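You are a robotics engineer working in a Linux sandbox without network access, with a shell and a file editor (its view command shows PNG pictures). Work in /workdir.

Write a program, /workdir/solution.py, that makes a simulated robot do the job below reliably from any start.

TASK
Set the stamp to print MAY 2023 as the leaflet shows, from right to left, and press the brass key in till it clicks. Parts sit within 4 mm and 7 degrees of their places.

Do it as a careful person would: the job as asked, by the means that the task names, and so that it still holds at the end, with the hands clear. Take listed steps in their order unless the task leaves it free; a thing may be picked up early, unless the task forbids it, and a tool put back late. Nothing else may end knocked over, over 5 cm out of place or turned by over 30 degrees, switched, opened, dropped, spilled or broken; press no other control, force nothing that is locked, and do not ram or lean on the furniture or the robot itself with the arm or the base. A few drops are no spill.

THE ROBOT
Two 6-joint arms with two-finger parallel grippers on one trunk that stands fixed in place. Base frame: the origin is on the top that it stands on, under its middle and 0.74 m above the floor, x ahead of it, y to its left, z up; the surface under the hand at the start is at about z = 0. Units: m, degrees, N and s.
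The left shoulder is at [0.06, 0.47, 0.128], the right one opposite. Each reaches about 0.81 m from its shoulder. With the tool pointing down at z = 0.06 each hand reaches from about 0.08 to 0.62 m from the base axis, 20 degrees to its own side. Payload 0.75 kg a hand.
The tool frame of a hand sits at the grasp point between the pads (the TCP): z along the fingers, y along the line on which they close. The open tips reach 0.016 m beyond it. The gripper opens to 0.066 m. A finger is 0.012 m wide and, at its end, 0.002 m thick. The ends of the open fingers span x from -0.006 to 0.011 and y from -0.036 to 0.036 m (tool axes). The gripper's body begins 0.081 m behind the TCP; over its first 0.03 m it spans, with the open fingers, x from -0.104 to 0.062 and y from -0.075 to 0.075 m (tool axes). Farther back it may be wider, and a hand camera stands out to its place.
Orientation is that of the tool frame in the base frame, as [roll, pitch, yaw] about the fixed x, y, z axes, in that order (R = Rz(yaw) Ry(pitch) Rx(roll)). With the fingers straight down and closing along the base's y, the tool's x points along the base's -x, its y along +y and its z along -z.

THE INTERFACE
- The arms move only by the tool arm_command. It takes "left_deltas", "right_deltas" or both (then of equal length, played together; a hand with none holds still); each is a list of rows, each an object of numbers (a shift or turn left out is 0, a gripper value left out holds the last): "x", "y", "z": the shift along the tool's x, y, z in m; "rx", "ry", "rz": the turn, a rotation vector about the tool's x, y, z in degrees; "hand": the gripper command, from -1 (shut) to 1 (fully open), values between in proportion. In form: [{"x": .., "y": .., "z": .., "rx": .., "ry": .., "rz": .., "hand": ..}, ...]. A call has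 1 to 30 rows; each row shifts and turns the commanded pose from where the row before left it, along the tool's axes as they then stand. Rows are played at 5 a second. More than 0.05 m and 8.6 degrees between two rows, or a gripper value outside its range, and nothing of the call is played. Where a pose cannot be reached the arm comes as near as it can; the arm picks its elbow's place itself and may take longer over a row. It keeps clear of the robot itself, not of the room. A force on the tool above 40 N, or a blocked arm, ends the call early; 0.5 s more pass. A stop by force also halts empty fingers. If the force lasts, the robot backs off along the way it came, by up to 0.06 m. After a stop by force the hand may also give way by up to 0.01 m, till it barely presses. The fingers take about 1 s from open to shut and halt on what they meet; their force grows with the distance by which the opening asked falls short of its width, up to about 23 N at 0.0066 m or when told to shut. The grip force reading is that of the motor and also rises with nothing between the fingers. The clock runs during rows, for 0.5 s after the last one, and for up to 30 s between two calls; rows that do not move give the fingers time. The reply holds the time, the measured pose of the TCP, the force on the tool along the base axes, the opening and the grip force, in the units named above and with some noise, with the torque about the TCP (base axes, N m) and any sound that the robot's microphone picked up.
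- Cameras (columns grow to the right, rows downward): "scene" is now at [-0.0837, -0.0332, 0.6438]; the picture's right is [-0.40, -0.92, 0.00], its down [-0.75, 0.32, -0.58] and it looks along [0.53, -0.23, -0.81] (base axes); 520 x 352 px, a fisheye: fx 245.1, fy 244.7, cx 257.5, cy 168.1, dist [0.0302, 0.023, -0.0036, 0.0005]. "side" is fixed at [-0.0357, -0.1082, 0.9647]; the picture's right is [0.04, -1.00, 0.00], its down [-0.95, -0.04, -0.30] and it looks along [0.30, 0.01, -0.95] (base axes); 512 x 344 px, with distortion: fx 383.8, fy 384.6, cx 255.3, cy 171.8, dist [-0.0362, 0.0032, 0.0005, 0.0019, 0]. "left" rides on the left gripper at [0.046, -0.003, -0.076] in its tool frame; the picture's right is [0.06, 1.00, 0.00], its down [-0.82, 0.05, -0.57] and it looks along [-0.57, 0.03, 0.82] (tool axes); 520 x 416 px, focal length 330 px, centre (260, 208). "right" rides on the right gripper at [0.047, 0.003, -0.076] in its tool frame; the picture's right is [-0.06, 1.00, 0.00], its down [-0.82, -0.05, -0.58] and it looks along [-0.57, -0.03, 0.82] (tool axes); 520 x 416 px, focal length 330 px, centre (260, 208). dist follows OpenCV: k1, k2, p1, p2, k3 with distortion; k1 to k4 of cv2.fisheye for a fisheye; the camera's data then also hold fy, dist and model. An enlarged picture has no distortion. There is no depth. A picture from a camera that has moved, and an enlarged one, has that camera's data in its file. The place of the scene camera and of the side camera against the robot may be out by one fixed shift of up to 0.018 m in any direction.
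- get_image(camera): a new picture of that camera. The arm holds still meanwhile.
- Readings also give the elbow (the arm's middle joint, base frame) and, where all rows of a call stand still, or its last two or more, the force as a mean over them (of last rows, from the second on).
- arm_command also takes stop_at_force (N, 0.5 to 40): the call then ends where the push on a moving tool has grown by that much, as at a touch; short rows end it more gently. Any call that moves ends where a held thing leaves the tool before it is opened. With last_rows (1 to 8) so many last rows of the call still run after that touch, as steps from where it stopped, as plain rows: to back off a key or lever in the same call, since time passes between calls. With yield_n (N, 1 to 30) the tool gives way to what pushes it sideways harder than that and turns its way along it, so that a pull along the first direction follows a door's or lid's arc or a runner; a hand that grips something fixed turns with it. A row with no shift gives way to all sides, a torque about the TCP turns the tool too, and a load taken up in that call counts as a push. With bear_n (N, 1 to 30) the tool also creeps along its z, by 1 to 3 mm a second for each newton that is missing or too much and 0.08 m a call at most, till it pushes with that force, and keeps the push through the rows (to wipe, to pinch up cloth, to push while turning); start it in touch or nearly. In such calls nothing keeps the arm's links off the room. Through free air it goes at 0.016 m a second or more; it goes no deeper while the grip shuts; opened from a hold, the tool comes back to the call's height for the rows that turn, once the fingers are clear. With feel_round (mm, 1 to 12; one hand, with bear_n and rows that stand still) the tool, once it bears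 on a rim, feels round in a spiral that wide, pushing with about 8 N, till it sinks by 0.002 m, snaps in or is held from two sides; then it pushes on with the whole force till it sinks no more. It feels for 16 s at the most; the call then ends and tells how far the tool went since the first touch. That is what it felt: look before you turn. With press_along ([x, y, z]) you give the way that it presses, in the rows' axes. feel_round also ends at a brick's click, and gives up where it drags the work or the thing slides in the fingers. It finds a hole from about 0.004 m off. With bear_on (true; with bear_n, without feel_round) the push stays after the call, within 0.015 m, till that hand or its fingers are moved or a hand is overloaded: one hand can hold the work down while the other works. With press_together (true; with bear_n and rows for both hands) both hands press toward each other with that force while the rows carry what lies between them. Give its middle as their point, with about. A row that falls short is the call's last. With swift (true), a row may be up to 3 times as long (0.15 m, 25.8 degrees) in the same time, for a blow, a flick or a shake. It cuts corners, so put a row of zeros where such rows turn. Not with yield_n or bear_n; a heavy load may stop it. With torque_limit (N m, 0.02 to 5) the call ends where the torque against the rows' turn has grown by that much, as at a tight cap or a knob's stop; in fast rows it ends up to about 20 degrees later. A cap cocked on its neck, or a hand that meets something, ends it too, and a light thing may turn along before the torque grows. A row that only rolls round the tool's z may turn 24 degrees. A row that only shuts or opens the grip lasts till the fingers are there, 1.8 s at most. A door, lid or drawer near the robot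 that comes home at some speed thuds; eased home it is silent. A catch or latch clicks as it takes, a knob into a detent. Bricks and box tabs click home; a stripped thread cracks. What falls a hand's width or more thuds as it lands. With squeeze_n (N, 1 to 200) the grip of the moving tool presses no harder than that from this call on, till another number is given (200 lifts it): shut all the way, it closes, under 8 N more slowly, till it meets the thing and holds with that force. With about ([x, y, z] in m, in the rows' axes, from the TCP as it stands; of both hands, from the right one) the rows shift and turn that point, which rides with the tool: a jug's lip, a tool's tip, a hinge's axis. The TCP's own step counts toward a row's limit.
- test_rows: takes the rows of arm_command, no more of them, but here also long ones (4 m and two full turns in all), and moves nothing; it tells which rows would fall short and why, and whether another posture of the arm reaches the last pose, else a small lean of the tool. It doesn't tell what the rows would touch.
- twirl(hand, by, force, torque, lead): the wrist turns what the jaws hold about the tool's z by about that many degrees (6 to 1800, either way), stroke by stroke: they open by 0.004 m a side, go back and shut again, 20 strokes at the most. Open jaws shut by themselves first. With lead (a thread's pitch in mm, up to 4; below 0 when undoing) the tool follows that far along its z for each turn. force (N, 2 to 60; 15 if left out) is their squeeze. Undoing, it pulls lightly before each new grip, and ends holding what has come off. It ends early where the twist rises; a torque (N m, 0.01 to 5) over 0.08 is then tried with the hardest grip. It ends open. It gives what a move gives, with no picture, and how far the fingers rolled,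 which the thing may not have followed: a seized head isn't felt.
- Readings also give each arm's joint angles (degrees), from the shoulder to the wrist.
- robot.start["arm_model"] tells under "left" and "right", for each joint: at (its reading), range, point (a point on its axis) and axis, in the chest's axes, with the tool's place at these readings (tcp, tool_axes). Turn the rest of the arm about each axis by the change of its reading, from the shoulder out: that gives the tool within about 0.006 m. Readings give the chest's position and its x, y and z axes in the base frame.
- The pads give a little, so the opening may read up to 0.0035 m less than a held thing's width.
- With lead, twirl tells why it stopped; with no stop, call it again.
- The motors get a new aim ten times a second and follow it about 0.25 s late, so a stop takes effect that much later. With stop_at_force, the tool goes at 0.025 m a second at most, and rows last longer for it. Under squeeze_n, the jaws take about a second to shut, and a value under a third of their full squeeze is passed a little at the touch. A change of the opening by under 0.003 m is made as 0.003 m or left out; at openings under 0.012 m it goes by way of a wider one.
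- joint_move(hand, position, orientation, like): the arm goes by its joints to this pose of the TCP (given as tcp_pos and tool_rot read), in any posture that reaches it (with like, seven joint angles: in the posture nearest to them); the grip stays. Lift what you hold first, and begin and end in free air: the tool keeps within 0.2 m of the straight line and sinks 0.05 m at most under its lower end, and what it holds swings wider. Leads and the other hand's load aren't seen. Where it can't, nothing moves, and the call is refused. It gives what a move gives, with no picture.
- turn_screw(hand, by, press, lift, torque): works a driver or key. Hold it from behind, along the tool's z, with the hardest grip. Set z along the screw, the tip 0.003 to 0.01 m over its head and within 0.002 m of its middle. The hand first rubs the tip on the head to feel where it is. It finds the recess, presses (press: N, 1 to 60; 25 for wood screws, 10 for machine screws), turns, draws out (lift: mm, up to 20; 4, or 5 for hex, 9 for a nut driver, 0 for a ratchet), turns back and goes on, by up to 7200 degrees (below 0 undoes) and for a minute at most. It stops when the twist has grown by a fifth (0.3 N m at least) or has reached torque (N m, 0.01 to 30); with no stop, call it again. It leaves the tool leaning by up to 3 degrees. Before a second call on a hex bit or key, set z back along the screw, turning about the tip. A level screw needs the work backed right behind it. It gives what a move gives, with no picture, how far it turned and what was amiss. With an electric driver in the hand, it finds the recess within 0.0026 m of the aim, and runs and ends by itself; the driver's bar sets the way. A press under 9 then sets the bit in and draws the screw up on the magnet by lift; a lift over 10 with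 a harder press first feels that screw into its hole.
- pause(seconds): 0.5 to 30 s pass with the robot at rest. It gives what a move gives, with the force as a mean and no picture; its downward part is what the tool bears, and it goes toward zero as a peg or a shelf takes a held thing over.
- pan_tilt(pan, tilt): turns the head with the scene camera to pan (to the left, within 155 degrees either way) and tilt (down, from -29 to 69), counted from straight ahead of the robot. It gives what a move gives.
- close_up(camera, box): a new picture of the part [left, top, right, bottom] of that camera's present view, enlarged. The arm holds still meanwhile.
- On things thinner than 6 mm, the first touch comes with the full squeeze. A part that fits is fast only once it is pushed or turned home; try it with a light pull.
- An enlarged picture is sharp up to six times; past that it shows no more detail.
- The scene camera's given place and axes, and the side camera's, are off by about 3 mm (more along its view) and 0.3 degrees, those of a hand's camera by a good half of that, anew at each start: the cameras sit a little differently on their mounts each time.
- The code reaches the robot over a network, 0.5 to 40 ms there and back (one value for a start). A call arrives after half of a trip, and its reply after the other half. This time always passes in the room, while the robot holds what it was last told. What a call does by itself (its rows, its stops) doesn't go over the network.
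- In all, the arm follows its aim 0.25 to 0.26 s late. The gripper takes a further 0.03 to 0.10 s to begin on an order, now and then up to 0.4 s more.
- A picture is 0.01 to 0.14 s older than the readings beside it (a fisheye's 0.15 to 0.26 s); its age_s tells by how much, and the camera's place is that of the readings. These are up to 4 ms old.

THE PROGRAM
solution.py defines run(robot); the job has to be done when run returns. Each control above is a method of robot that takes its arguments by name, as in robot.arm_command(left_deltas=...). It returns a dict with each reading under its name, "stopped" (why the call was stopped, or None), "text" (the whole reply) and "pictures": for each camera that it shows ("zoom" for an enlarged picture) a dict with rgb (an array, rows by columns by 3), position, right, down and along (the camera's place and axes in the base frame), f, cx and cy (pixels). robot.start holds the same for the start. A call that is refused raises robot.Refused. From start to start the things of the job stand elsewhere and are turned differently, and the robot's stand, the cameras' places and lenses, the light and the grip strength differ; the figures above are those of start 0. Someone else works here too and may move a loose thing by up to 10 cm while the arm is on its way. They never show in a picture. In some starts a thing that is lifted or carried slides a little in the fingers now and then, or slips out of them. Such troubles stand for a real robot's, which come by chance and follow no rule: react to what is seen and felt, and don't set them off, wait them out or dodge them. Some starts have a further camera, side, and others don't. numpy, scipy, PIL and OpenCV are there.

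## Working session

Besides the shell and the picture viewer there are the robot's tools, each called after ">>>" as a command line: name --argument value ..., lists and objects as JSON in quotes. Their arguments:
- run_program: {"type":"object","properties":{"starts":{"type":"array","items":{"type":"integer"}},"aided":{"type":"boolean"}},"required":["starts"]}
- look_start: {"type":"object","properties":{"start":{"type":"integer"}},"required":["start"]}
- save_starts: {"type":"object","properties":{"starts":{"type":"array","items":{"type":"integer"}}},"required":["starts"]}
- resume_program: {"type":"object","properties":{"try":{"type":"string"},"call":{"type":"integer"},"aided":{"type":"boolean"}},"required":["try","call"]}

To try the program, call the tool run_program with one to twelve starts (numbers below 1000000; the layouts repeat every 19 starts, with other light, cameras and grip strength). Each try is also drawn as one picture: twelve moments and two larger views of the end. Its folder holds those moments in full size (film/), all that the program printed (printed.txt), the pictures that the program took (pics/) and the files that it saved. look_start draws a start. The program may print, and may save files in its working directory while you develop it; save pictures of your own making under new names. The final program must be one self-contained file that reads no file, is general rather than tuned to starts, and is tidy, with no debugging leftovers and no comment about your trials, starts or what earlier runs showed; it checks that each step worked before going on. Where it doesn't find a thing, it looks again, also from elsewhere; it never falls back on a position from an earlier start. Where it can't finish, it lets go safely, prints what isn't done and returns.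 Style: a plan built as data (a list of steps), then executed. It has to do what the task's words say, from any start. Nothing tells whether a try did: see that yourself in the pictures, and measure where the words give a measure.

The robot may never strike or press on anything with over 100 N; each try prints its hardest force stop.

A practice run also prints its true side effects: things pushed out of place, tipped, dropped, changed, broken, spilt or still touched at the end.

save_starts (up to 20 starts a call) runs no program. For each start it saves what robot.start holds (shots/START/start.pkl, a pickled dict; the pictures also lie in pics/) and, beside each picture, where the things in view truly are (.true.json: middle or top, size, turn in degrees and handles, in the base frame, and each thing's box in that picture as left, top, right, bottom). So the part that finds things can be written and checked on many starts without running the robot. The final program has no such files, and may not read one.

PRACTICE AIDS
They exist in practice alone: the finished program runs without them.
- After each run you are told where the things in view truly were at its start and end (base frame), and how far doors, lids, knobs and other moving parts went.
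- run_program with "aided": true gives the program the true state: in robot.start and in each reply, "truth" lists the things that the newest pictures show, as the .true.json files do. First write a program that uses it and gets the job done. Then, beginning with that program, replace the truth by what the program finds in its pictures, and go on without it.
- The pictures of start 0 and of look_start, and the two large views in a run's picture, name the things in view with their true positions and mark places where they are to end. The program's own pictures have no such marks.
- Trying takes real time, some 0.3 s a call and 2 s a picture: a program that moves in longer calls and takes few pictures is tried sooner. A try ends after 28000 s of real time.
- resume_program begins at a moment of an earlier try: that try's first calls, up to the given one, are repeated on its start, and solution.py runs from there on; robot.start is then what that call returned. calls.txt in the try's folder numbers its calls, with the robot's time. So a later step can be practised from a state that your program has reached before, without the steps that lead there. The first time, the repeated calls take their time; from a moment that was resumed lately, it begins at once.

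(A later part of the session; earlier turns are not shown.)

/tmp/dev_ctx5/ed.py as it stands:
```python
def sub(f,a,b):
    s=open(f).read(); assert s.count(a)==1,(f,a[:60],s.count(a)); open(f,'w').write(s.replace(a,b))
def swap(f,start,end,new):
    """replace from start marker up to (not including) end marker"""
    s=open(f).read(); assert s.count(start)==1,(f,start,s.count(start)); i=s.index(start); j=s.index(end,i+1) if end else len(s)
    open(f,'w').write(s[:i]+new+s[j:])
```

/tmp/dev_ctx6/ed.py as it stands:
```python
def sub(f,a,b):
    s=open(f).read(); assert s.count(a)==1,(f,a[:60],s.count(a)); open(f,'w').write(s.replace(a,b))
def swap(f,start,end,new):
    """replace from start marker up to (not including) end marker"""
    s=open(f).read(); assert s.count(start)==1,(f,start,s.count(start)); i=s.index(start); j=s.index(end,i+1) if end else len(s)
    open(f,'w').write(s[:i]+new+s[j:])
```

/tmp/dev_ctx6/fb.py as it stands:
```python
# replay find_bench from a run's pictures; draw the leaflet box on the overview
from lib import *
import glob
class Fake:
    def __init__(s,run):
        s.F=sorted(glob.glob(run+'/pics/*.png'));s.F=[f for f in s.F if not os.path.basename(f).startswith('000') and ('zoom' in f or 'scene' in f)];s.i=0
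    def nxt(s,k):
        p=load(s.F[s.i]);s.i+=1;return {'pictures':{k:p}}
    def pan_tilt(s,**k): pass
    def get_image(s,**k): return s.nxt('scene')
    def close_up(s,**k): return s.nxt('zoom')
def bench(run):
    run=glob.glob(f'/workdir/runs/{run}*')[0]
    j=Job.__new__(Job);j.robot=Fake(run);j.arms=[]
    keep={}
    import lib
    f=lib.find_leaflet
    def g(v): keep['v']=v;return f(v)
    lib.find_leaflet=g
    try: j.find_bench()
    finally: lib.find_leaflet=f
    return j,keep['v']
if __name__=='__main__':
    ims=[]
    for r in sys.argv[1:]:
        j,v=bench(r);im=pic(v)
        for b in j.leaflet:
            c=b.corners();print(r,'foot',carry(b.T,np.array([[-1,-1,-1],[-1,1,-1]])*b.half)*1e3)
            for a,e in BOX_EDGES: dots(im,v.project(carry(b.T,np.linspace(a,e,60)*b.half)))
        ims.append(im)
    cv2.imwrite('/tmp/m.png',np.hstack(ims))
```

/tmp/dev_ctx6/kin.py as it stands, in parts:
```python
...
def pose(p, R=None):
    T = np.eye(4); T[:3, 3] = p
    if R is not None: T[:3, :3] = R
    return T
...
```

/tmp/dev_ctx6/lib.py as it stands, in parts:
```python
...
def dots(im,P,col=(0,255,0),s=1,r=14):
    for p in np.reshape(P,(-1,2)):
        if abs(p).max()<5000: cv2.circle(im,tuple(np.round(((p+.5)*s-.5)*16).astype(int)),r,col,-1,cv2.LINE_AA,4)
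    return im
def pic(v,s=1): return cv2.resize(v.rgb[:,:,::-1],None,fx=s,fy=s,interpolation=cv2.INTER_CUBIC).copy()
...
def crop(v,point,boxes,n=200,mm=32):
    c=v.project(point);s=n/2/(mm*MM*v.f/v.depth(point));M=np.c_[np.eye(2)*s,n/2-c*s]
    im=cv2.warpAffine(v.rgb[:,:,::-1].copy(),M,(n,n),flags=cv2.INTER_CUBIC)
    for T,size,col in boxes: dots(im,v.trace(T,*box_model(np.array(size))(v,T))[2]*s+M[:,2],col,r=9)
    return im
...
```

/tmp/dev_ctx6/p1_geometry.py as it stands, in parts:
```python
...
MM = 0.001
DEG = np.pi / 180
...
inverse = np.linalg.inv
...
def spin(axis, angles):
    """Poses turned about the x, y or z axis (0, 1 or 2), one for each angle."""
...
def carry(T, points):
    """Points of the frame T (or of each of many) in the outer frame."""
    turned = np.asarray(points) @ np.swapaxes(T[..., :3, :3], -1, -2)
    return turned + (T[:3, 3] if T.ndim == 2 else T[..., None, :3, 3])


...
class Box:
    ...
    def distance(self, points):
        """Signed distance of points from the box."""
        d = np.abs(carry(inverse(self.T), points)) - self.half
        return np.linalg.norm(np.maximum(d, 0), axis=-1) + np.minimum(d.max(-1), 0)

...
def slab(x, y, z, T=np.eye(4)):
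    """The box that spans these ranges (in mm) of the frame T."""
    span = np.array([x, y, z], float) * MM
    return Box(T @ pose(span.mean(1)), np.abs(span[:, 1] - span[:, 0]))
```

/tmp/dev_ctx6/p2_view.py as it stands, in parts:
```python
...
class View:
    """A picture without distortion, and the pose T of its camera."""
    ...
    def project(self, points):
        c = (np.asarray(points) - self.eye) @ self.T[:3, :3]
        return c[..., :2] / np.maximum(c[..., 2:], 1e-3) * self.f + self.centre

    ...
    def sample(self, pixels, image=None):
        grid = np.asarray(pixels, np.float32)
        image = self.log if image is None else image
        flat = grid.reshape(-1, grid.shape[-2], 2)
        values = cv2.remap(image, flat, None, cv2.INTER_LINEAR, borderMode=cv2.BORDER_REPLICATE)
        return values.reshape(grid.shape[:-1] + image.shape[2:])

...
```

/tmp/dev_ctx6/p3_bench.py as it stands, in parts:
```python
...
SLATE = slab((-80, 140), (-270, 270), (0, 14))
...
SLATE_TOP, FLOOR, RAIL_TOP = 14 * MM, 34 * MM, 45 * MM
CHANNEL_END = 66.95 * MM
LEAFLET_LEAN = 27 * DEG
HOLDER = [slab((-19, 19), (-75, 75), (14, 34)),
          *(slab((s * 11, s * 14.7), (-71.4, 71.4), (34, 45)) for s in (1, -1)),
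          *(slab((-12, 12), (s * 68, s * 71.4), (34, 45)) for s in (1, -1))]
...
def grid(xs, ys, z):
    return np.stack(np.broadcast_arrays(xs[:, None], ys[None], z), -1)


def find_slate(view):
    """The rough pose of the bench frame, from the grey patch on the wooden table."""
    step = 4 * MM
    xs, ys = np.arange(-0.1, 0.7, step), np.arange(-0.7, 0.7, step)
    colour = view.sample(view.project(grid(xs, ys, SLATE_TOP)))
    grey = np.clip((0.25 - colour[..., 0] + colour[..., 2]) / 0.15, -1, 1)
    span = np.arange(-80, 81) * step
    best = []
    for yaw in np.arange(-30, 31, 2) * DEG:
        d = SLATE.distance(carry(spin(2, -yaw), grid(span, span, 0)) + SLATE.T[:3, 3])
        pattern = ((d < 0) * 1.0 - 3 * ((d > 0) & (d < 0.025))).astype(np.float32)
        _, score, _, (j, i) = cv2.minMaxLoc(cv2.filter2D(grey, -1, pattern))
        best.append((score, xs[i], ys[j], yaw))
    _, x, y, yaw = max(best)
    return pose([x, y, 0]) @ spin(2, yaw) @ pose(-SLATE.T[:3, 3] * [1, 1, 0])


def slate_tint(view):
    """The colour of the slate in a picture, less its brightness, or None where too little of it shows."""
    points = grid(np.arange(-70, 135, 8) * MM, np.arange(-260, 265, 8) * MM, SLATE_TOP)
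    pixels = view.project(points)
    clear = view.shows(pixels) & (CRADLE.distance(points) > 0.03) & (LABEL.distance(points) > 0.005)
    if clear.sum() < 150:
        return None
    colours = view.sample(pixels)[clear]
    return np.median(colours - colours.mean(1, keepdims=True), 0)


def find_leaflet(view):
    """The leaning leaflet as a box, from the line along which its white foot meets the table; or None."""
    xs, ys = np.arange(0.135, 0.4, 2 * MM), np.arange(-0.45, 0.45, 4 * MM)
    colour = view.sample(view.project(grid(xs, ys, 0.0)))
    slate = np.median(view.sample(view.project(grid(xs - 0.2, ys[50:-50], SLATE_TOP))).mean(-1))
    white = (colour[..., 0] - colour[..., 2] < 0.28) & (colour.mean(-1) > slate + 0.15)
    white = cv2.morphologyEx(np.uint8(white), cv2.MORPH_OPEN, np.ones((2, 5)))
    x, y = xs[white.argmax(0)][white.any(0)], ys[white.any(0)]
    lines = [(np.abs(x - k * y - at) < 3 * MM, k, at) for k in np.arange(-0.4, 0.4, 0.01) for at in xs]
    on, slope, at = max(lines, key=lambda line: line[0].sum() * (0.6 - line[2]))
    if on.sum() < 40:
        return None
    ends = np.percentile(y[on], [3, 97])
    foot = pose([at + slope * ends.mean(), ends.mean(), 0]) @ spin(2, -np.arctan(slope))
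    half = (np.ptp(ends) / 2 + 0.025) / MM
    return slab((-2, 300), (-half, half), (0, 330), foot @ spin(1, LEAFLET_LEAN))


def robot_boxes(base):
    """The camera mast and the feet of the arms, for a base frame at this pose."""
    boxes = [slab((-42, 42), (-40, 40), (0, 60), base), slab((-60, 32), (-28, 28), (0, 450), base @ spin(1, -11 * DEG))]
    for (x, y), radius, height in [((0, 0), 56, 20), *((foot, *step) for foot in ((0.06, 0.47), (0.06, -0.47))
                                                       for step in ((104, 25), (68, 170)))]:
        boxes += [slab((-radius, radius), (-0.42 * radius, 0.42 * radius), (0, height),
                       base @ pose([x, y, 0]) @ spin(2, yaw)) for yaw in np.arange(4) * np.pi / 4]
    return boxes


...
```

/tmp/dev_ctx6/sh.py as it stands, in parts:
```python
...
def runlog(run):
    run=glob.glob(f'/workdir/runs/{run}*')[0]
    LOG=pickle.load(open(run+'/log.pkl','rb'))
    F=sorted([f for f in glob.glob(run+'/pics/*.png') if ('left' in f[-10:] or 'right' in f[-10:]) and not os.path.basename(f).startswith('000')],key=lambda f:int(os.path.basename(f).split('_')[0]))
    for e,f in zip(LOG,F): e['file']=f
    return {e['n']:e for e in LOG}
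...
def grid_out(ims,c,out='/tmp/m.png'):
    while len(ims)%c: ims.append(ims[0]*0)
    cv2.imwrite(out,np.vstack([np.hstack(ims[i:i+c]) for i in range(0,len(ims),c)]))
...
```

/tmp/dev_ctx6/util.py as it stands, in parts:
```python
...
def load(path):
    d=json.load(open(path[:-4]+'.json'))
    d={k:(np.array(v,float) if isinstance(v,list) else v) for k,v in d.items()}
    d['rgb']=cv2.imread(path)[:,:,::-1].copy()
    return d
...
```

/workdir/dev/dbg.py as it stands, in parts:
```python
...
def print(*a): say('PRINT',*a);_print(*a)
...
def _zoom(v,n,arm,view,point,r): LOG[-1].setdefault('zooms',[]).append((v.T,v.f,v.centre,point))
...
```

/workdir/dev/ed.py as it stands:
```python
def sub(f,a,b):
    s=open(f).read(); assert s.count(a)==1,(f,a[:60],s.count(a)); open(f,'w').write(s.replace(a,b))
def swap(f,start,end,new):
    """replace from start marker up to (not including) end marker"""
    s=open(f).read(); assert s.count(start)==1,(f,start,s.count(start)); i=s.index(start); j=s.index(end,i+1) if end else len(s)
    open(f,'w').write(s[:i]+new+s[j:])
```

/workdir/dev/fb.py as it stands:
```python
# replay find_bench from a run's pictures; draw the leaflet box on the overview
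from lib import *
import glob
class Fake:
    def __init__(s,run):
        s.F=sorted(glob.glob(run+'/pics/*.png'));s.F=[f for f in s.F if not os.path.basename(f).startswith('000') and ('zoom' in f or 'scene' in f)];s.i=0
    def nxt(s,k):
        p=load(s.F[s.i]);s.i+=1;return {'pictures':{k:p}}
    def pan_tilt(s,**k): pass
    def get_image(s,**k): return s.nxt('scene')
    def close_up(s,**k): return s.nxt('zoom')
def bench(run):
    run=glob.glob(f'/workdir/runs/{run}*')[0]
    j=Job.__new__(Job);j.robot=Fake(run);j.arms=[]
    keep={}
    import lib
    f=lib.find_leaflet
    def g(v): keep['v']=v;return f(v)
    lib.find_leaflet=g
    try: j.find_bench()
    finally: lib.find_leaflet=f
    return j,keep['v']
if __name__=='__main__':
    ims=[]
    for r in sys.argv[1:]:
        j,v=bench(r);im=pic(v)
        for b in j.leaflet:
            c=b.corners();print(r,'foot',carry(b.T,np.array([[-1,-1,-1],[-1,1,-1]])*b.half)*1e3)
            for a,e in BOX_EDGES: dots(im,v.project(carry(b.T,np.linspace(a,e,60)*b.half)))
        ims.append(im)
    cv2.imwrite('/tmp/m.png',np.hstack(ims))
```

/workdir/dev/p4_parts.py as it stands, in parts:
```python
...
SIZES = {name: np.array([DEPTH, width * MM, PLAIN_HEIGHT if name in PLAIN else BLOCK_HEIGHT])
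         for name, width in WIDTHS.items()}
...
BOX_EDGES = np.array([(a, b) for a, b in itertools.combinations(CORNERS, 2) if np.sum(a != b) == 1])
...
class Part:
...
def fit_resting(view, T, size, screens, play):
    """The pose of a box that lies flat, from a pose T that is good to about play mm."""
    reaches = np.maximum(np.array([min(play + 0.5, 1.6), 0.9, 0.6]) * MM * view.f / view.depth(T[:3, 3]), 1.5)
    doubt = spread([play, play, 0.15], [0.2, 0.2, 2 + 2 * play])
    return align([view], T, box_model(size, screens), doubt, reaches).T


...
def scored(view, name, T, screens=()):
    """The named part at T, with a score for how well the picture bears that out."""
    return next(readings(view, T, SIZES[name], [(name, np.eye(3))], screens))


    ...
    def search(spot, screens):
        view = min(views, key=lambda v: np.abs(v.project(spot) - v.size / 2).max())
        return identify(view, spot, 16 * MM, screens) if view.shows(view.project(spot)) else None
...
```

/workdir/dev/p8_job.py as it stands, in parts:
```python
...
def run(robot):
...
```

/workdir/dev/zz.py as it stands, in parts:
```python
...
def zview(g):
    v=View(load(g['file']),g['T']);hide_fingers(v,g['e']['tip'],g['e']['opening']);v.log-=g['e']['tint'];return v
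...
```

```bash
cd /workdir/runs; echo 48; grep -n -B9 -A22 "STOPPED" 030_start48/dbg.txt | grep -v -E "settle|locate" | cut -d- -f2- | cut -c1-200; echo 49;  grep -B12 -A26 "does not stand" 030_start49/dbg.txt | grep -v -E "settle|locate"| cut -c1-170
```

```text
48
[195s #152]   held Y 0.93>0.89 slid [-0.  -0.   0.  -0.7] at [  87.4 -254.2  107.7] lean 0 ERR [ 0.4 -0.2  0.3] tilt 0 yaw -57.0
[199s #156]   held Y 0.89>0.84 slid [ 0.  -0.2 -0.2 -0.1] at [ -0.3 -12.5  84.2] lean 0 ERR [-0.3  0.5 -0.2] tilt 1 yaw -90.0
[202s #159]   held Y 0.84>0.92 slid [ 0.   0.  -0.1 -0. ] at [ -0.4 -15.1  63. ] lean 1 ERR [-0.4 -0.1  0.6] tilt 1 yaw -90.0
[209s #165]   lower 5 [ 0.2  0.   1.  -0.1 -0.3 -0. ] F [-0.5 -0.5  8. ]
[209s #166]   held Y 0.92>0.95 slid [ 0.  -0.  -0.1 -0.3] at [ -0.7 -16.5  46.9] lean 1 ERR [0.3 0.5 0.5] tilt 1 yaw -90.0
[216s #173] CHECK Y 1.4 [ -0.5 -19.9  46.4] ERR [ 0.5  0.1 -0. ] tilt 0 yaw -90.0
[224s #178] inspect left spacer -> spacer 0.64 up [-0. -0.  1.] [115.2  53.6  24.5] moved [-0.   0.4 -0. ] {} ERR [ 0.2  0.6 -0.5] tilt 0 yaw 97.0
[243s #194]   shut left 0.0189 21.7
35:[244s #196] STOPPED stopped in row 2 (left hand): the held thing left the tool; the commanded pose is now the measured one
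[246s #198] RESYNC
[246s #198] PRINT the left arm was stopped: stopped in row 2 (left hand): the held thing left the tool; the commanded pose is now the measured one; looking again
[251s #208] survey U(-30,235|1.42) 4(30,236|0.95) N(30,-180|1.15) 3(-94,-254|1.03) 2(-56,-42|0.97) 2~(-118,-201|0.64) J(89,-180|0.83) 0(43,65|1.07) spacer(183,167|0.36) key~(-94,-158|0.76) spacer(264,
[290s #217] PRINT the spacer is not where it was; looking again
[295s #227] survey 4(30,236|0.95) U(-30,235|1.40) N(30,-180|1.16) 3(-94,-254|1.01) 2(-56,-42|0.98) J(89,-180|0.83) 2~(-118,-201|0.65) 0(43,65|1.06) spacer(268,185|0.20) key~(-94,-158|0.78) spacer(179,
[328s #235] PRINT the spacer is not where it was; looking again
[333s #245] survey U(-30,235|1.42) 4(30,236|0.96) N(30,-180|1.16) 3(-94,-254|1.02) 2(-56,-42|0.89) 0(43,65|1.05) 2~(-118,-201|0.63) J(89,-180|0.83) key~(-94,-158|0.78) spacer(115,52|0.35)
[362s #249] inspect left spacer -> spacer 0.64 up [-0. -0.  1.] [113.2  52.7  24.5] moved [-2.   0.3 -0. ] {} ERR [ 0.2  0.7 -0.5] tilt 0 yaw 94.0
[381s #266]   shut left 0.0189 21.7
[383s #269]   held spacer 0.42>0.51 slid [ 0.   0.2 -0.  -0.8] at [113.9  53.6  97.4] lean -5 ERR [ 0.9  0.6 -0.6] tilt 0 yaw 94.0
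[386s #273]   held spacer 0.51>0.10 slid [ 0.  -0.1  0.2  0.2] at [-0.3  0.9 82.5] lean -4 ERR [0.7 0.9 0.5] tilt 1 yaw 90.0
[389s #276]   held spacer 0.10>0.19 slid [ 0.  -0.1 -0.1 -0.1] at [ 0.  -1.7 60.9] lean -4 ERR [ 0.   0.3 -0.1] tilt 1 yaw 90.0
[396s #282]   lower 4 [-0.4  0.2  0.8  0.1 -0.2  0.2] F [-4.7  8.9  3.9]
[396s #283]   held spacer 0.19>0.25 slid [-0.  -0.2 -0.2 -0.4] at [-0.2 -3.7 45.1] lean -4 ERR [-0.2  1.3  1.1] tilt 1 yaw 90.0
[402s #290] CHECK spacer 0.54 [ 0.3 -6.4 44.5] ERR [ 0.3  0.6 -0.5] tilt 0 yaw 90.0
[414s #296] inspect right 2 -> 2 1.06 up [ 0. -0.  1.] [-55.8 -41.9  26.4] moved [ 0.7  0.  -0. ] {} ERR [ 0.2  0.1 -0. ] tilt 0 yaw 177.0
[424s #305]   shut right 0.0189 21.7
[426s #308]   held 2 0.56>0.58 slid [-0.1  0.  -0.7 -0.3] at [-56.5 -41.4 105.7] lean -5 ERR [ 0.5 -0.4  0.3] tilt 1 yaw 176.0
[436s #313]   held 2 0.58>0.73 slid [ 0.1 -0.1  0.5 -0.2] at [ 0.3 11.2 84.1] lean -5 ERR [ 0.3  0.2 -0.3] tilt 0 yaw -90.0
[439s #316]   held 2 0.73>0.79 slid [-0.  -0.  -0.1  0.1] at [ 0.3  9.6 64.5] lean -5 ERR [0.3 0.6 0.1] tilt 0 yaw -90.0
[444s #321]   lower 3 [-0.1 -0.2  0.8 -0.1  0.1 -0. ] F [-1.9 -7.3  1.2]
49
[210s #173]   lower 4 [ 0.2  0.3 -0.1  0.   0.1  0.1] F [ 1.8 -0.5  7.2]
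[210s #174]   held Y 0.94>0.98 slid [ 0.2  0.  -0.6 -0.2] at [  0.4 -17.2  46.3] lean 15 ERR [ 0.4 -0.2 -0.1] tilt 0 yaw -90.0
[217s #181] CHECK Y 1.34 [ -0.2 -19.9  46.4] ERR [-0.2  0.1 -0. ] tilt 0 yaw -90.0
[225s #186] inspect left spacer -> spacer 0.29 up [ 0. -0.  1.] [151.3 206.6  10.5] moved [-0.2  1.1 -0. ] {'U': -0.38, 'N': -0.17, 'A': -0.33, 'key': -0.3, 'M': -0.08} E
[240s #196]   shut left 0.0189 25.9
[243s #199]   held spacer 0.12>0.41 slid [-0.   0.1 -0.1 -0.5] at [150.1 207.2 101.9] lean -10 ERR [ 0.1  0.2 -0.1] tilt 1 yaw 84.0
[250s #203]   held spacer 0.41>-0.03 slid [ 0.1 -0.1  0.4 -0.5] at [-0.9 -1.7 83.7] lean -9 ERR [ 0.1  0.3 -0.3] tilt 1 yaw -90.0
[252s #206]   held spacer -0.03>0.05 slid [ 0.  -0.2  0.1  0.1] at [-0.2 -2.  62.2] lean -9 ERR [-0.2  1.   0.2] tilt 1 yaw -90.0
[263s #215]   lower 4 [-0.2  0.3 -0.1 -0.2 -0.2  0. ] F [ 4.5 -8.   7.3]
[263s #216]   held spacer 0.05>0.01 slid [ 0.  -0.   0.  -0.1] at [-0.4 -4.6 44.3] lean -9 ERR [-0.4  1.4  0.3] tilt 1 yaw -90.0
[270s #223] CHECK spacer -0.58 [ 0.2 -6.9 44.5] ERR [-0.8 -1.9 -0.5] tilt 0 yaw -90.0
[274s #228] CHECK spacer -0.61 [ 0.3 -7.2 44.5] ERR [-0.7 -2.2 -0.5] tilt 0 yaw -90.0
[274s #228] PRINT The spacer does not stand in its place; setting it again
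[277s #232] channel spacer (np.float64(0.52), array([ 0.4, -3.1, 46.9]), array([0., 0., 1.]), 'ERR [-0.6  1.9  1.9] tilt 0 yaw -90.0')
[297s #241]   shut right 0.0189 25.9
[304s #247]   withdraw 5
[306s #249]   held spacer 0.36>0.14 slid [-0.   0.2 -0.1 -0.1] at [  0.5   0.9 102.5] lean -2 ERR [0.5 0.9 2.5] tilt 2 yaw -90.0
[309s #253]   held spacer 0.14>0.07 slid [ 0.  -0.1  0.2  0.3] at [ 0.  -2.5 82.9] lean 0 ERR [0.  1.5 1.9] tilt 2 yaw -90.0
[311s #256]   held spacer 0.07>0.25 slid [ 0.  -0.4  0.   0.1] at [-0.  -1.6 63.4] lean 0 ERR [-0.   1.4  2.4] tilt 2 yaw -90.0
[320s #264]   lower 6 [ 0.4  2.6  1.1  0.7 -0.2 -0.1] F [ 1.7  7.  18.1]
[320s #265]   held spacer 0.25>0.34 slid [-0.2  0.1 -2.7 -4.2] at [ 0.6 -2.2 47.6] lean 0 ERR [-0.4  1.8  3.6] tilt 2 yaw -90.0
[328s #272] CHECK spacer 0.64 [ 0.  -6.8 44.5] ERR [ 0.   0.2 -0.5] tilt 0 yaw -90.0
[334s #277] inspect right 2 -> 2 0.97 up [ 0. -0.  1.] [135.9   4.7  26.4] moved [-0.  -0.5  0. ] {} ERR [-0.1 -0.3 -0. ] tilt 0 yaw 15.0
[344s #286]   shut right 0.019 25.6
[346s #289]   held 2 0.41>0.58 slid [-0.1 -0.1 -0.5 -1.7] at [135.4   3.8 105.9] lean -4 ERR [-0.6 -0.2  0.5] tilt 1 yaw 14.0
[352s #294]   held 2 0.58>0.74 slid [ 0.  -0.1  0.3  0.1] at [-0.  10.1 82.9] lean -3 ERR [-0.   0.1  0.5] tilt 2 yaw -89.0
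[354s #297]   held 2 0.74>0.73 slid [ 0.  -0.1 -0.1 -0. ] at [-0.2  9.  62.4] lean -4 ERR [-0.2 -0.  -0. ] tilt 2 yaw -90.0
[364s #307]   lower 4 [-0.2  0.4  0.8  0.1 -0.  -0.2] F [0.7 3.6 7.3]
[364s #308]   held 2 0.73>0.79 slid [-0.  -0.1 -0.1 -0.1] at [-0.2  7.2 46.6] lean -3 ERR [-0.2  0.2  0.2] tilt 2 yaw -90.0
[371s #315] CHECK 2 1.12 [-0.2  4.1 46.4] ERR [-0.2  0.1  0. ] tilt 0 yaw -90.0
[382s #321] inspect right 0 -> 0 1.06 up [ 0. -0.  1.] [ 105.2 -262.8   26.4] moved [1.4 0.4 0. ] {} ERR [1.2 0.2 0. ] tilt 0 yaw -177.0
[392s #331]   shut right 0.0189 26.0
[394s #334]   held 0 0.65>0.57 slid [-0.   0.1 -0.  -0.4] at [ 103.  -264.   106.5] lean -5 ERR [ 1.  -0.   0.1] tilt 1 yaw -178.0
[404s #339]   held 0 0.57>0.75 slid [ 0.  -0.2  0.1  0.7] at [-0.2 25.4 85.1] lean -5 ERR [-0.2  0.4 -0.3] tilt 0 yaw -90.0
[405s #341]   held 0 0.75>0.70 slid [ 0.  -0.  -0.   0.2] at [-1.3 23.  66.9] lean -5 ERR [-0.3  0.   0.5] tilt 0 yaw -90.0
[413s #347]   lower 4 [-0.1 -0.2  0.8  0.1 -0.1  0.1] F [1.5 2.5 6.5]
[413s #348]   held 0 0.70>0.68 slid [-0.  -0.1 -0.2  0.1] at [-0.3 20.2 46.7] lean -5 ERR [-0.3  0.2  0.3] tilt 1 yaw -90.0
[421s #355] CHECK 0 1.11 [-0.3 18.2 46.5] ERR [-0.3  0.2  0.1] tilt 0 yaw -90.0
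```

```bash
cd /workdir/dev; cat > t1.py <<'E'
from zz import *
import fb
L=runlog('030_start49');ims=[]
for n in (222,227,231):
    e=L[n];k=int(os.path.basename(e['file']).split('_')[0])+1
    v=zview(dict(file=f'/workdir/runs/030_start49/pics/{k}_zoom.png',T=e['zooms'][0][0],e=e))
    ims.append(crop(v,np.array([0,-.007,.05]),[(pose([0,-.0072,.0445]),SIZES['spacer'],(0,255,0))],420,25))
    scr=[Box(T,2*h) for T,h in e['screens'] if abs(T[1,3]+.007)>.003]+HOLDER
    print([ (round(scored(v,'spacer',T,scr).score,2),round(T[1,3]*1e3,1)) for T in [fit_resting(v,pose([0,y*MM,.0445]),SIZES['spacer'],scr,1) for y in (-8.5,-7,-5.5,-4)]])
j,v=fb.bench('030_start48');im=pic(v)
for b in j.leaflet:
    for a,e in BOX_EDGES: dots(im,v.project(carry(b.T,np.linspace(a,e,60)*b.half)))
for p in ((183,167),(268,185),(115,52)): dots(im,v.project(np.r_[p,10]*MM),(0,0,255),r=40)
ims.append(cv2.resize(im,(420,420)));grid_out(ims,4)
E
python3 t1.py
```

```text
[(np.float64(-0.47), np.float64(-8.2)), (np.float64(-0.58), np.float64(-6.9)), (np.float64(0.39), np.float64(-4.5)), (np.float64(0.4), np.float64(-4.5))]
[(np.float64(-0.77), np.float64(-8.3)), (np.float64(-0.61), np.float64(-7.1)), (np.float64(0.38), np.float64(-4.7)), (np.float64(0.39), np.float64(-4.7))]
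[(np.float64(-0.62), np.float64(-7.4)), (np.float64(-0.26), np.float64(-5.9)), (np.float64(0.33), np.float64(-4.7)), (np.float64(0.34), np.float64(-4.7))]
```

View /tmp/m.png

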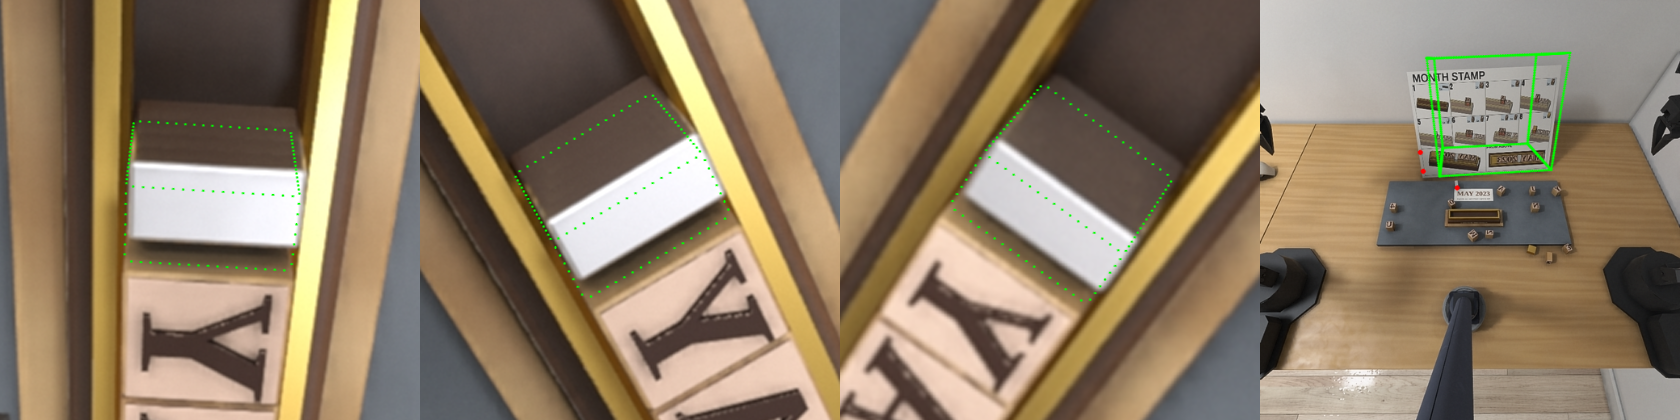

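```bash
cd /workdir/dev; cat > lf.py <<'E'
from lib import *
import lib,fb,glob,json
from multiprocessing import Pool
def truth(s):
    T={}
    for f in sorted(glob.glob(f'/workdir/shots/{s%19}/pics/*.true.json')):
        d=json.load(open(f))
        for t in (d if isinstance(d,list) else d['things']): T[t['name']]=t
    h=np.array(T['type holder']['centre'][:2]) if 'type holder' in T else np.array(T['figure four block']['centre'][:2])-[.03,.235]
    return T.get('stamp leaflet'),h
def get(run):
    p=f'/tmp/ov_{run}.pkl'
    if not os.path.exists(p): pickle.dump(fb.bench(run)[1].__dict__,open(p,'wb'))
    v=View.__new__(View);v.__dict__=pickle.load(open(p,'rb'));return v
def one(run):
    v=get(run);b=lib.find_leaflet(v);t,h=truth(int(run.split('start')[1]))
    foot=carry(b.T,np.array([[-1,-1,-1],[-1,1,-1]])*b.half)*1e3 if b else None
    if not t: return f'{run} {foot[:,:2].ravel().round()} len {np.linalg.norm(foot[1]-foot[0]):.0f}'
    c=pose([*(np.array(t['centre'][:2])-h),0])@spin(2,(t['yaw']+90)*DEG)
    return f"{run} {carry(inverse(c),foot*MM)[:,:2].ravel()*1e3//1} {t['size']} {t['yaw']} y {c[1,3]*1e3:.0f} x {c[0,3]*1e3:.0f}"
RUNS=[os.path.basename(r) for a in ('025','027','029','03','04') for r in sorted(glob.glob(f'/workdir/runs/{a}*')) if os.path.exists(r+'/dbg.txt')]
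if __name__=='__main__':
    with Pool(2) as P:
        for l in P.imap(one,RUNS): print(l,flush=True)
E
python3 lf.py
```

```text
025_start1 [ -91. -229.  -88.  179.] [0.42, 0.193, 0.265] -89.0 y -12 x 258
025_start2 [ -91. -221.  -90.  225.] [0.42, 0.193, 0.265] -91.0 y 36 x 298
025_start3 [ 198. -231.  216.  215.] len 446
025_start6 [ -93. -221.  -90.  223.] [0.42, 0.193, 0.265] -89.0 y 24 x 302
025_start7 [ -92. -224.  -88.  220.] [0.42, 0.193, 0.265] -93.0 y 37 x 297
025_start9 [ -89. -220.  -94.  221.] [0.42, 0.193, 0.265] -98.0 y -23 x 288
027_start20 [ -94. -223.  -82.  205.] [0.42, 0.193, 0.265] -89.0 y -12 x 258
027_start22 [ 198. -231.  220.  215.] len 446
027_start24 [ 179. -210.  184.  234.] len 445
027_start25 [ -89. -225.  -90.  219.] [0.42, 0.193, 0.265] -89.0 y 24 x 302
027_start28 [ -93. -221.  -94.  216.] [0.42, 0.193, 0.265] -98.0 y -23 x 288
027_start40 [ -89. -221.  -88.  225.] [0.42, 0.193, 0.265] -91.0 y 36 x 298
029_start23 [ -92. -226.  -93.  219.] [0.42, 0.193, 0.265] -93.0 y -34 x 302
029_start32 [ 221. -222.  186.  218.] len 441
029_start33 [ 217. -243.  199.  203.] len 447
029_start35 [ -88. -226.  -92.  220.] [0.42, 0.193, 0.265] -90.0 y -2 x 281
029_start36 [ -88. -225.  -91.  219.] [0.42, 0.193, 0.265] -87.0 y -5 x 305
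029_start43 [ 179. -211.  183.  203.] len 415
030_start45 [ -94. -221.  -90.  220.] [0.42, 0.193, 0.265] -93.0 y 37 x 297
030_start48 [ 196. -264.  169.  112.] len 377
030_start49 [ -91. -225.  -90.  216.] [0.42, 0.193, 0.265] -91.0 y -28 x 307
030_start52 [ 217. -236.  201.  167.] len 403
030_start56 [ -91. -222.  -91.  219.] [0.42, 0.193, 0.265] -86.0 y 29 x 300
030_start62 [ 181. -210.  181.  234.] len 445
```

```bash
cd /workdir/dev; cat > t1.py <<'E'
from lf import *
ims=[]
for r in ('030_start48','030_start52','025_start1','029_start43'):
    view=get(r)
    xs, ys = np.arange(0.4, 0.135, -2 * MM), np.arange(0.36, -0.36, -2 * MM)
    P=view.project(grid(xs, ys, 0.0));colour = view.sample(P)
    slate = np.median(view.sample(view.project(grid(xs - 0.2, ys[50:-50], SLATE_TOP))).mean(-1))
    ims+=[view.sample(P,view.rgb[:,:,::-1].copy()),np.uint8(np.dstack([(colour[...,0]-colour[...,2]<.28)*255,(colour.mean(-1)>slate+.15)*255,np.clip((colour[...,0]-colour[...,2])*300,0,255)]))]
grid_out(ims,4)
E
python3 t1.py
```

```text
Traceback (most recent call last):
  File "/workdir/dev/t1.py", line 9, in <module>
    grid_out(ims,4)
    ^^^^^^^^
NameError: name 'grid_out' is not defined
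```

View /tmp/m.png

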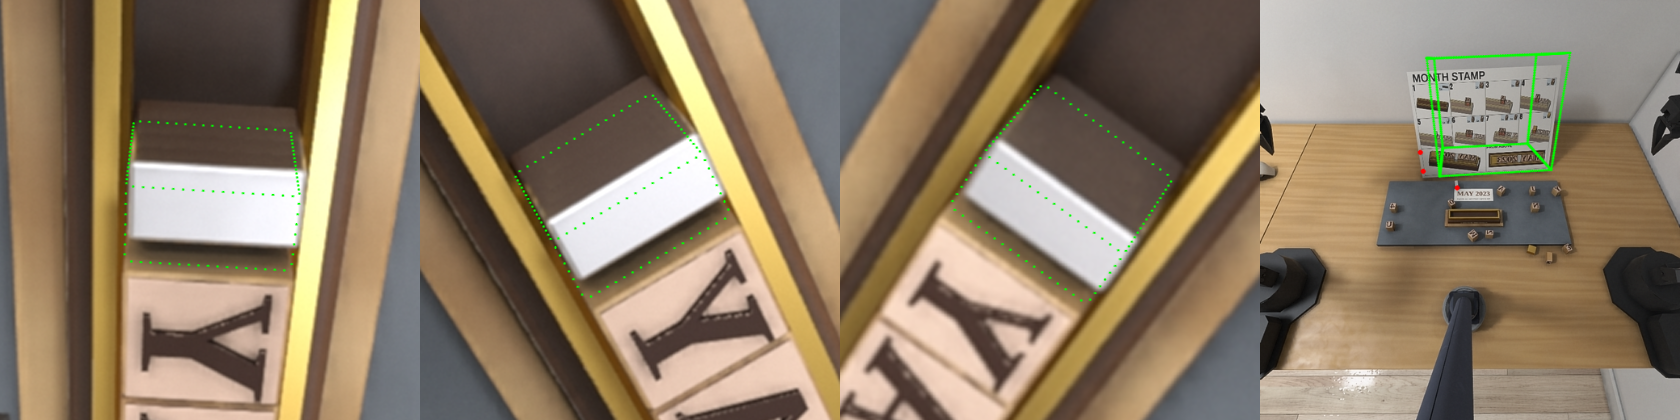

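```bash
cd /workdir/dev; sed -i '1a from sh import grid_out' t1.py; python3 t1.py && echo ok
```

```text
ok
```

View /tmp/m.png

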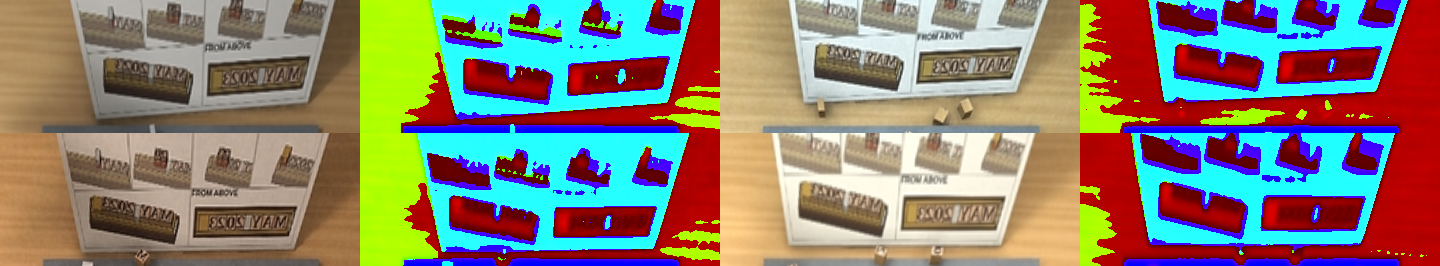

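```bash
cd /workdir/dev; cat > e.py <<'E'
from ed import *
f='p3_bench.py'
swap(f,'def find_slate','def slate_tint','''def pale_patch(view, xs, ys, z, pattern, yaws):
    """Where a pattern of weights best matches what is grey or white on the wooden table: the match (1 at best) and the pose."""
    colour = view.sample(view.project(grid(xs, ys, z)))
    pale = np.clip((0.25 - colour[..., 0] + colour[..., 2]) / 0.15, -1, 1)
    span = np.arange(-0.32, 0.3201, xs[1] - xs[0])
    best = []
    for yaw in yaws:
        weights = np.float32(pattern(carry(spin(2, -yaw), grid(span, span, 0))))
        _, match, _, (j, i) = cv2.minMaxLoc(cv2.filter2D(pale, -1, weights, borderType=cv2.BORDER_CONSTANT))
        best.append((match / np.abs(weights).sum(), xs[i], ys[j], yaw))
    match, x, y, yaw = max(best)
    return match, pose([x, y, 0]) @ spin(2, yaw)


def find_slate(view):
    """The rough pose of the bench frame, from the slate's grey."""
    def pattern(points):
        beyond = SLATE.distance(points + SLATE.T[:3, 3])
        return np.select([beyond < 0, beyond < 0.025], [1, -3])
    _, T = pale_patch(view, np.arange(-0.1, 0.7, 4 * MM), np.arange(-0.7, 0.7, 4 * MM), SLATE_TOP, pattern, np.arange(-30, 31, 2) * DEG)
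    return T @ pose(-SLATE.T[:3, 3] * [1, 1, 0])


''')
swap(f,'def find_leaflet','def robot_boxes','''def find_leaflet(view):
    """The leaning leaflet as a box, from the strip along which its white foot meets the table; or None."""
    def pattern(points):
        behind, beyond = points[..., 0], np.abs(points[..., 1]) - LEAFLET_WIDTH / 2
        return (np.abs(behind) < 9 * MM) * np.select([beyond < 0, beyond < 0.03], [np.sign(behind), -1])
    match, foot = pale_patch(view, np.arange(0.13, 0.36, 2 * MM), np.arange(-0.5, 0.5, 2 * MM), 0.0, pattern,
                             np.arange(-20, 20.1, 0.5) * DEG)
    half = LEAFLET_WIDTH / 2 / MM + 12
    return slab((-2, 300), (-half, half), (0, 330), foot @ spin(1, LEAFLET_LEAN)) if match > 0.3 else None


''')
sub(f,'LEAFLET_LEAN = 27 * DEG','LEAFLET_WIDTH, LEAFLET_LEAN = 0.42, 27 * DEG')
E
python3 e.py; rm -f /tmp/ov_*; sed -i 's/^def one(run):/_pp=lib.pale_patch\ndef pp(*a):\n    r=_pp(*a);print(round(r[0],2),end=" ");return r\nlib.pale_patch=pp\ndef one(run):/' lf.py; time python3 lf.py
```

```text
025_start1 [ -94. -227.  -94.  217.] [0.42, 0.193, 0.265] -89.0 y -12 x 258
025_start2 [ -94. -220.  -94.  224.] [0.42, 0.193, 0.265] -91.0 y 36 x 298
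025_start3 [ 195. -228.  214.  216.] len 444
025_start6 [ -94. -225.  -94.  219.] [0.42, 0.193, 0.265] -89.0 y 24 x 302
025_start7 [ -95. -224.  -91.  220.] [0.42, 0.193, 0.265] -93.0 y 37 x 297
025_start9 [ -95. -222.  -95.  222.] [0.42, 0.193, 0.265] -98.0 y -23 x 288
027_start20 [ -94. -227.  -94.  217.] [0.42, 0.193, 0.265] -89.0 y -12 x 258
027_start22 [ 195. -230.  214.  214.] len 444
027_start24 [ 174. -210.  178.  234.] len 444
027_start25 [ -94. -223.  -94.  221.] [0.42, 0.193, 0.265] -89.0 y 24 x 302
027_start28 [ -97. -225.  -97.  219.] [0.42, 0.193, 0.265] -98.0 y -23 x 288
027_start40 [ -92. -220.  -92.  224.] [0.42, 0.193, 0.265] -91.0 y 36 x 298
029_start23 [ -96. -223.  -96.  221.] [0.42, 0.193, 0.265] -93.0 y -34 x 302
029_start32 [ 218. -225.  183.  217.] len 444
029_start33 [ 216. -244.  193.  200.] len 444
029_start35 [ -93. -227.  -97.  217.] [0.42, 0.193, 0.265] -90.0 y -2 x 281
029_start36 [ -94. -227.  -94.  217.] [0.42, 0.193, 0.265] -87.0 y -5 x 305
029_start43 [ 172. -210.  176.  234.] len 444
030_start45 [ -97. -222.  -93.  222.] [0.42, 0.193, 0.265] -93.0 y 37 x 297
030_start48 [ 194. -261.  159.  181.] len 444
030_start49 [ -97. -224.  -93.  220.] [0.42, 0.193, 0.265] -91.0 y -28 x 307
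030_start52 [ 216. -242.  193.  202.] len 444
030_start56 [ -95. -223.  -95.  221.] [0.42, 0.193, 0.265] -86.0 y 29 x 300
030_start62 [ 174. -208.  178.  236.] len 444
0.62 0.66 0.66 0.8 0.7 0.7 0.69 0.68 0.68 0.76 0.7 0.7 0.85 0.69 0.69 0.73 0.68 0.68 0.71 0.7 0.7 0.81 0.67 0.67 0.8 0.67 0.67 0.81 0.68 0.68 0.72 0.66 0.66 0.73 0.66 0.66 0.77 0.7 0.7 0.81 0.7 0.7 0.72 0.7 0.7 0.61 0.66 0.66 0.75 0.66 0.66 0.66 0.66 0.66 0.82 0.7 0.7 0.75 0.68 0.68 0.82 0.65 0.65 0.7 0.68 0.68 0.69 0.66 0.66 0.75 0.64 0.64 
real	0m45.904s
user	1m20.544s
sys	0m8.959s
```

```bash
cd /workdir/dev; sed -i 's/return slab((-2, 300), (-half, half)/return slab((1, 300), (-half, half)/' p3_bench.py; cat > sh2.py <<'E'
import re,glob,sys,pickle,numpy as np
np.set_printoptions(precision=1,suppress=True,linewidth=200)
W=dict(M=20.9,A=17.6,Y=16.4,spacer=9);W.update({'2':13.5,'0':14,'3':12.5,'key':14})
for r in [r for a in sys.argv[1:] for r in sorted(glob.glob(f'/workdir/runs/{a}*'))]:
    L=[l for l in open(r+'/dbg.txt') if 'locate' not in l];M=pickle.load(open(r+'/moves.pkl','rb'));out=[]
    for i,l in enumerate(L):
        m=re.search(r'#(\d+)\] CHECK (\w+) (\S+) \[(.*?)\] ERR \[(.*?)\]',l);h=re.search(r'#(\d+)\]   held (\w+).* at \[(.*?)\].*ERR \[(.*?)\]',L[i-1])
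        if not m or not h: continue
        n0=int(h[1]);at=np.array(h[3].split(),float);pre=[x for x in M if x['n']<n0][-1];S=[x for x in M if n0<x['n']<=n0+3 and x['tip'][2,3]<.07]
        seen=np.array(m[4].split(),float)
        out.append(f"{m[2]}:F{pre['force'][2]:.0f} "+'>'.join(f"{at[1]+(x['tip'][1,3]-pre['tip'][1,3])*1e3-seen[1]:.1f}" for x in [pre]+S))
    print(r[-7:],' | '.join(out))
E
python3 sh2.py 030
```

```text
start45 M:F3 3.1>-0.5>-0.5>-0.8 | A:F5 2.6>0.4>-0.6>-0.8 | Y:F9 2.3>-0.1>-1.0>-1.4 | spacer:F8 1.2>-0.3>-1.0>-1.6 | 2:F4 1.8>-0.2>-1.6>-2.0 | 0:F4 2.1>-0.6>-1.3>-1.7 | 2:F4 1.6>-0.1>-1.4>-1.7 | 3:F13 2.1>-1.1>-1.3>-2.4 | key:F11 -0.5>-0.2>0.6>0.6
start48 M:F7 3.2>0.4>-0.2>-0.2 | A:F6 2.8>-0.4>-0.6>-0.7 | Y:F8 3.4>0.8>-0.6>-0.7 | spacer:F4 2.7>-1.5>-1.8>-1.9 | 2:F1 2.8>-0.7>-1.0>-1.1 | 0:F9 4.4>-0.0 | 2:F9 2.9>-1.4>-1.5>-1.6 | 3:F6 3.9>0.2>-0.4>-1.3 | key:F7 -0.7>-0.6>0.8>0.8
start49 M:F9 1.8>-0.3>-0.8>-1.4 | A:F9 2.0>-0.1>-1.1>-1.4 | Y:F7 2.7>-0.1>-0.6>-1.2 | spacer:F7 2.3>-0.2>-1.2>-1.4 | spacer:F18 4.6>0.0>-0.8>-1.3 | 2:F7 3.1>0.1>-0.9>-1.2 | 0:F6 2.0>0.2>-1.1>-2.1 | 2:F6 1.9>0.5>-1.5>-1.8 | 3:F5 2.3>-0.2>-1.9>-2.3
start52 M:F8 2.2>-0.6>-0.8>-1.3 | A:F12 3.3>-0.5>-0.8>-0.9 | Y:F5 2.7>-0.9>-1.1>-1.5 | spacer:F13 3.3>0.0>-0.7>-0.8 | 2:F3 1.6>-1.2>-1.7>-2.3 | 0:F6 2.6>-0.6>-1.2>-2.3 | 2:F16 3.7>0.1>-0.7>-1.6 | 3:F2 0.8>1.0>-1.3>-1.4 | key:F8 -1.0>0.3>0.4>0.4
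start56 M:F6 2.8>-0.1>-0.3>-0.3 | A:F4 3.8>-0.3>-0.4>-0.6 | Y:F7 2.8>-0.7>-1.0>-1.1 | spacer:F5 3.0>1.7>-0.5>-0.7 | 2:F14 2.9>-0.5>-1.2>-1.4 | 0:F7 3.5>-0.6>-1.3>-1.8 | 2:F4 2.9>-0.8>-1.1>-1.2 | 3:F8 2.8>-0.8>-1.0>-1.2 | key:F3 -1.1>-0.7>0.2>0.2
start62 M:F9 3.5>-0.0>-0.2>-0.5 | A:F4 1.7>-1.0>-1.0>-1.2 | Y:F9 3.1>0.9>-0.8>-0.9 | spacer:F6 3.4>1.4>-0.2>-0.4 | 2:F3 3.5>-1.0>-1.2>-1.3 | 0:F5 2.9>0.6>-0.7>-1.1 | 2:F4 3.0>-0.5>-1.1>-1.4 | 3:F13 3.6>0.3>-0.8>-1.2 | key:F13 -2.0>-1.1>-0.0>0.1
```

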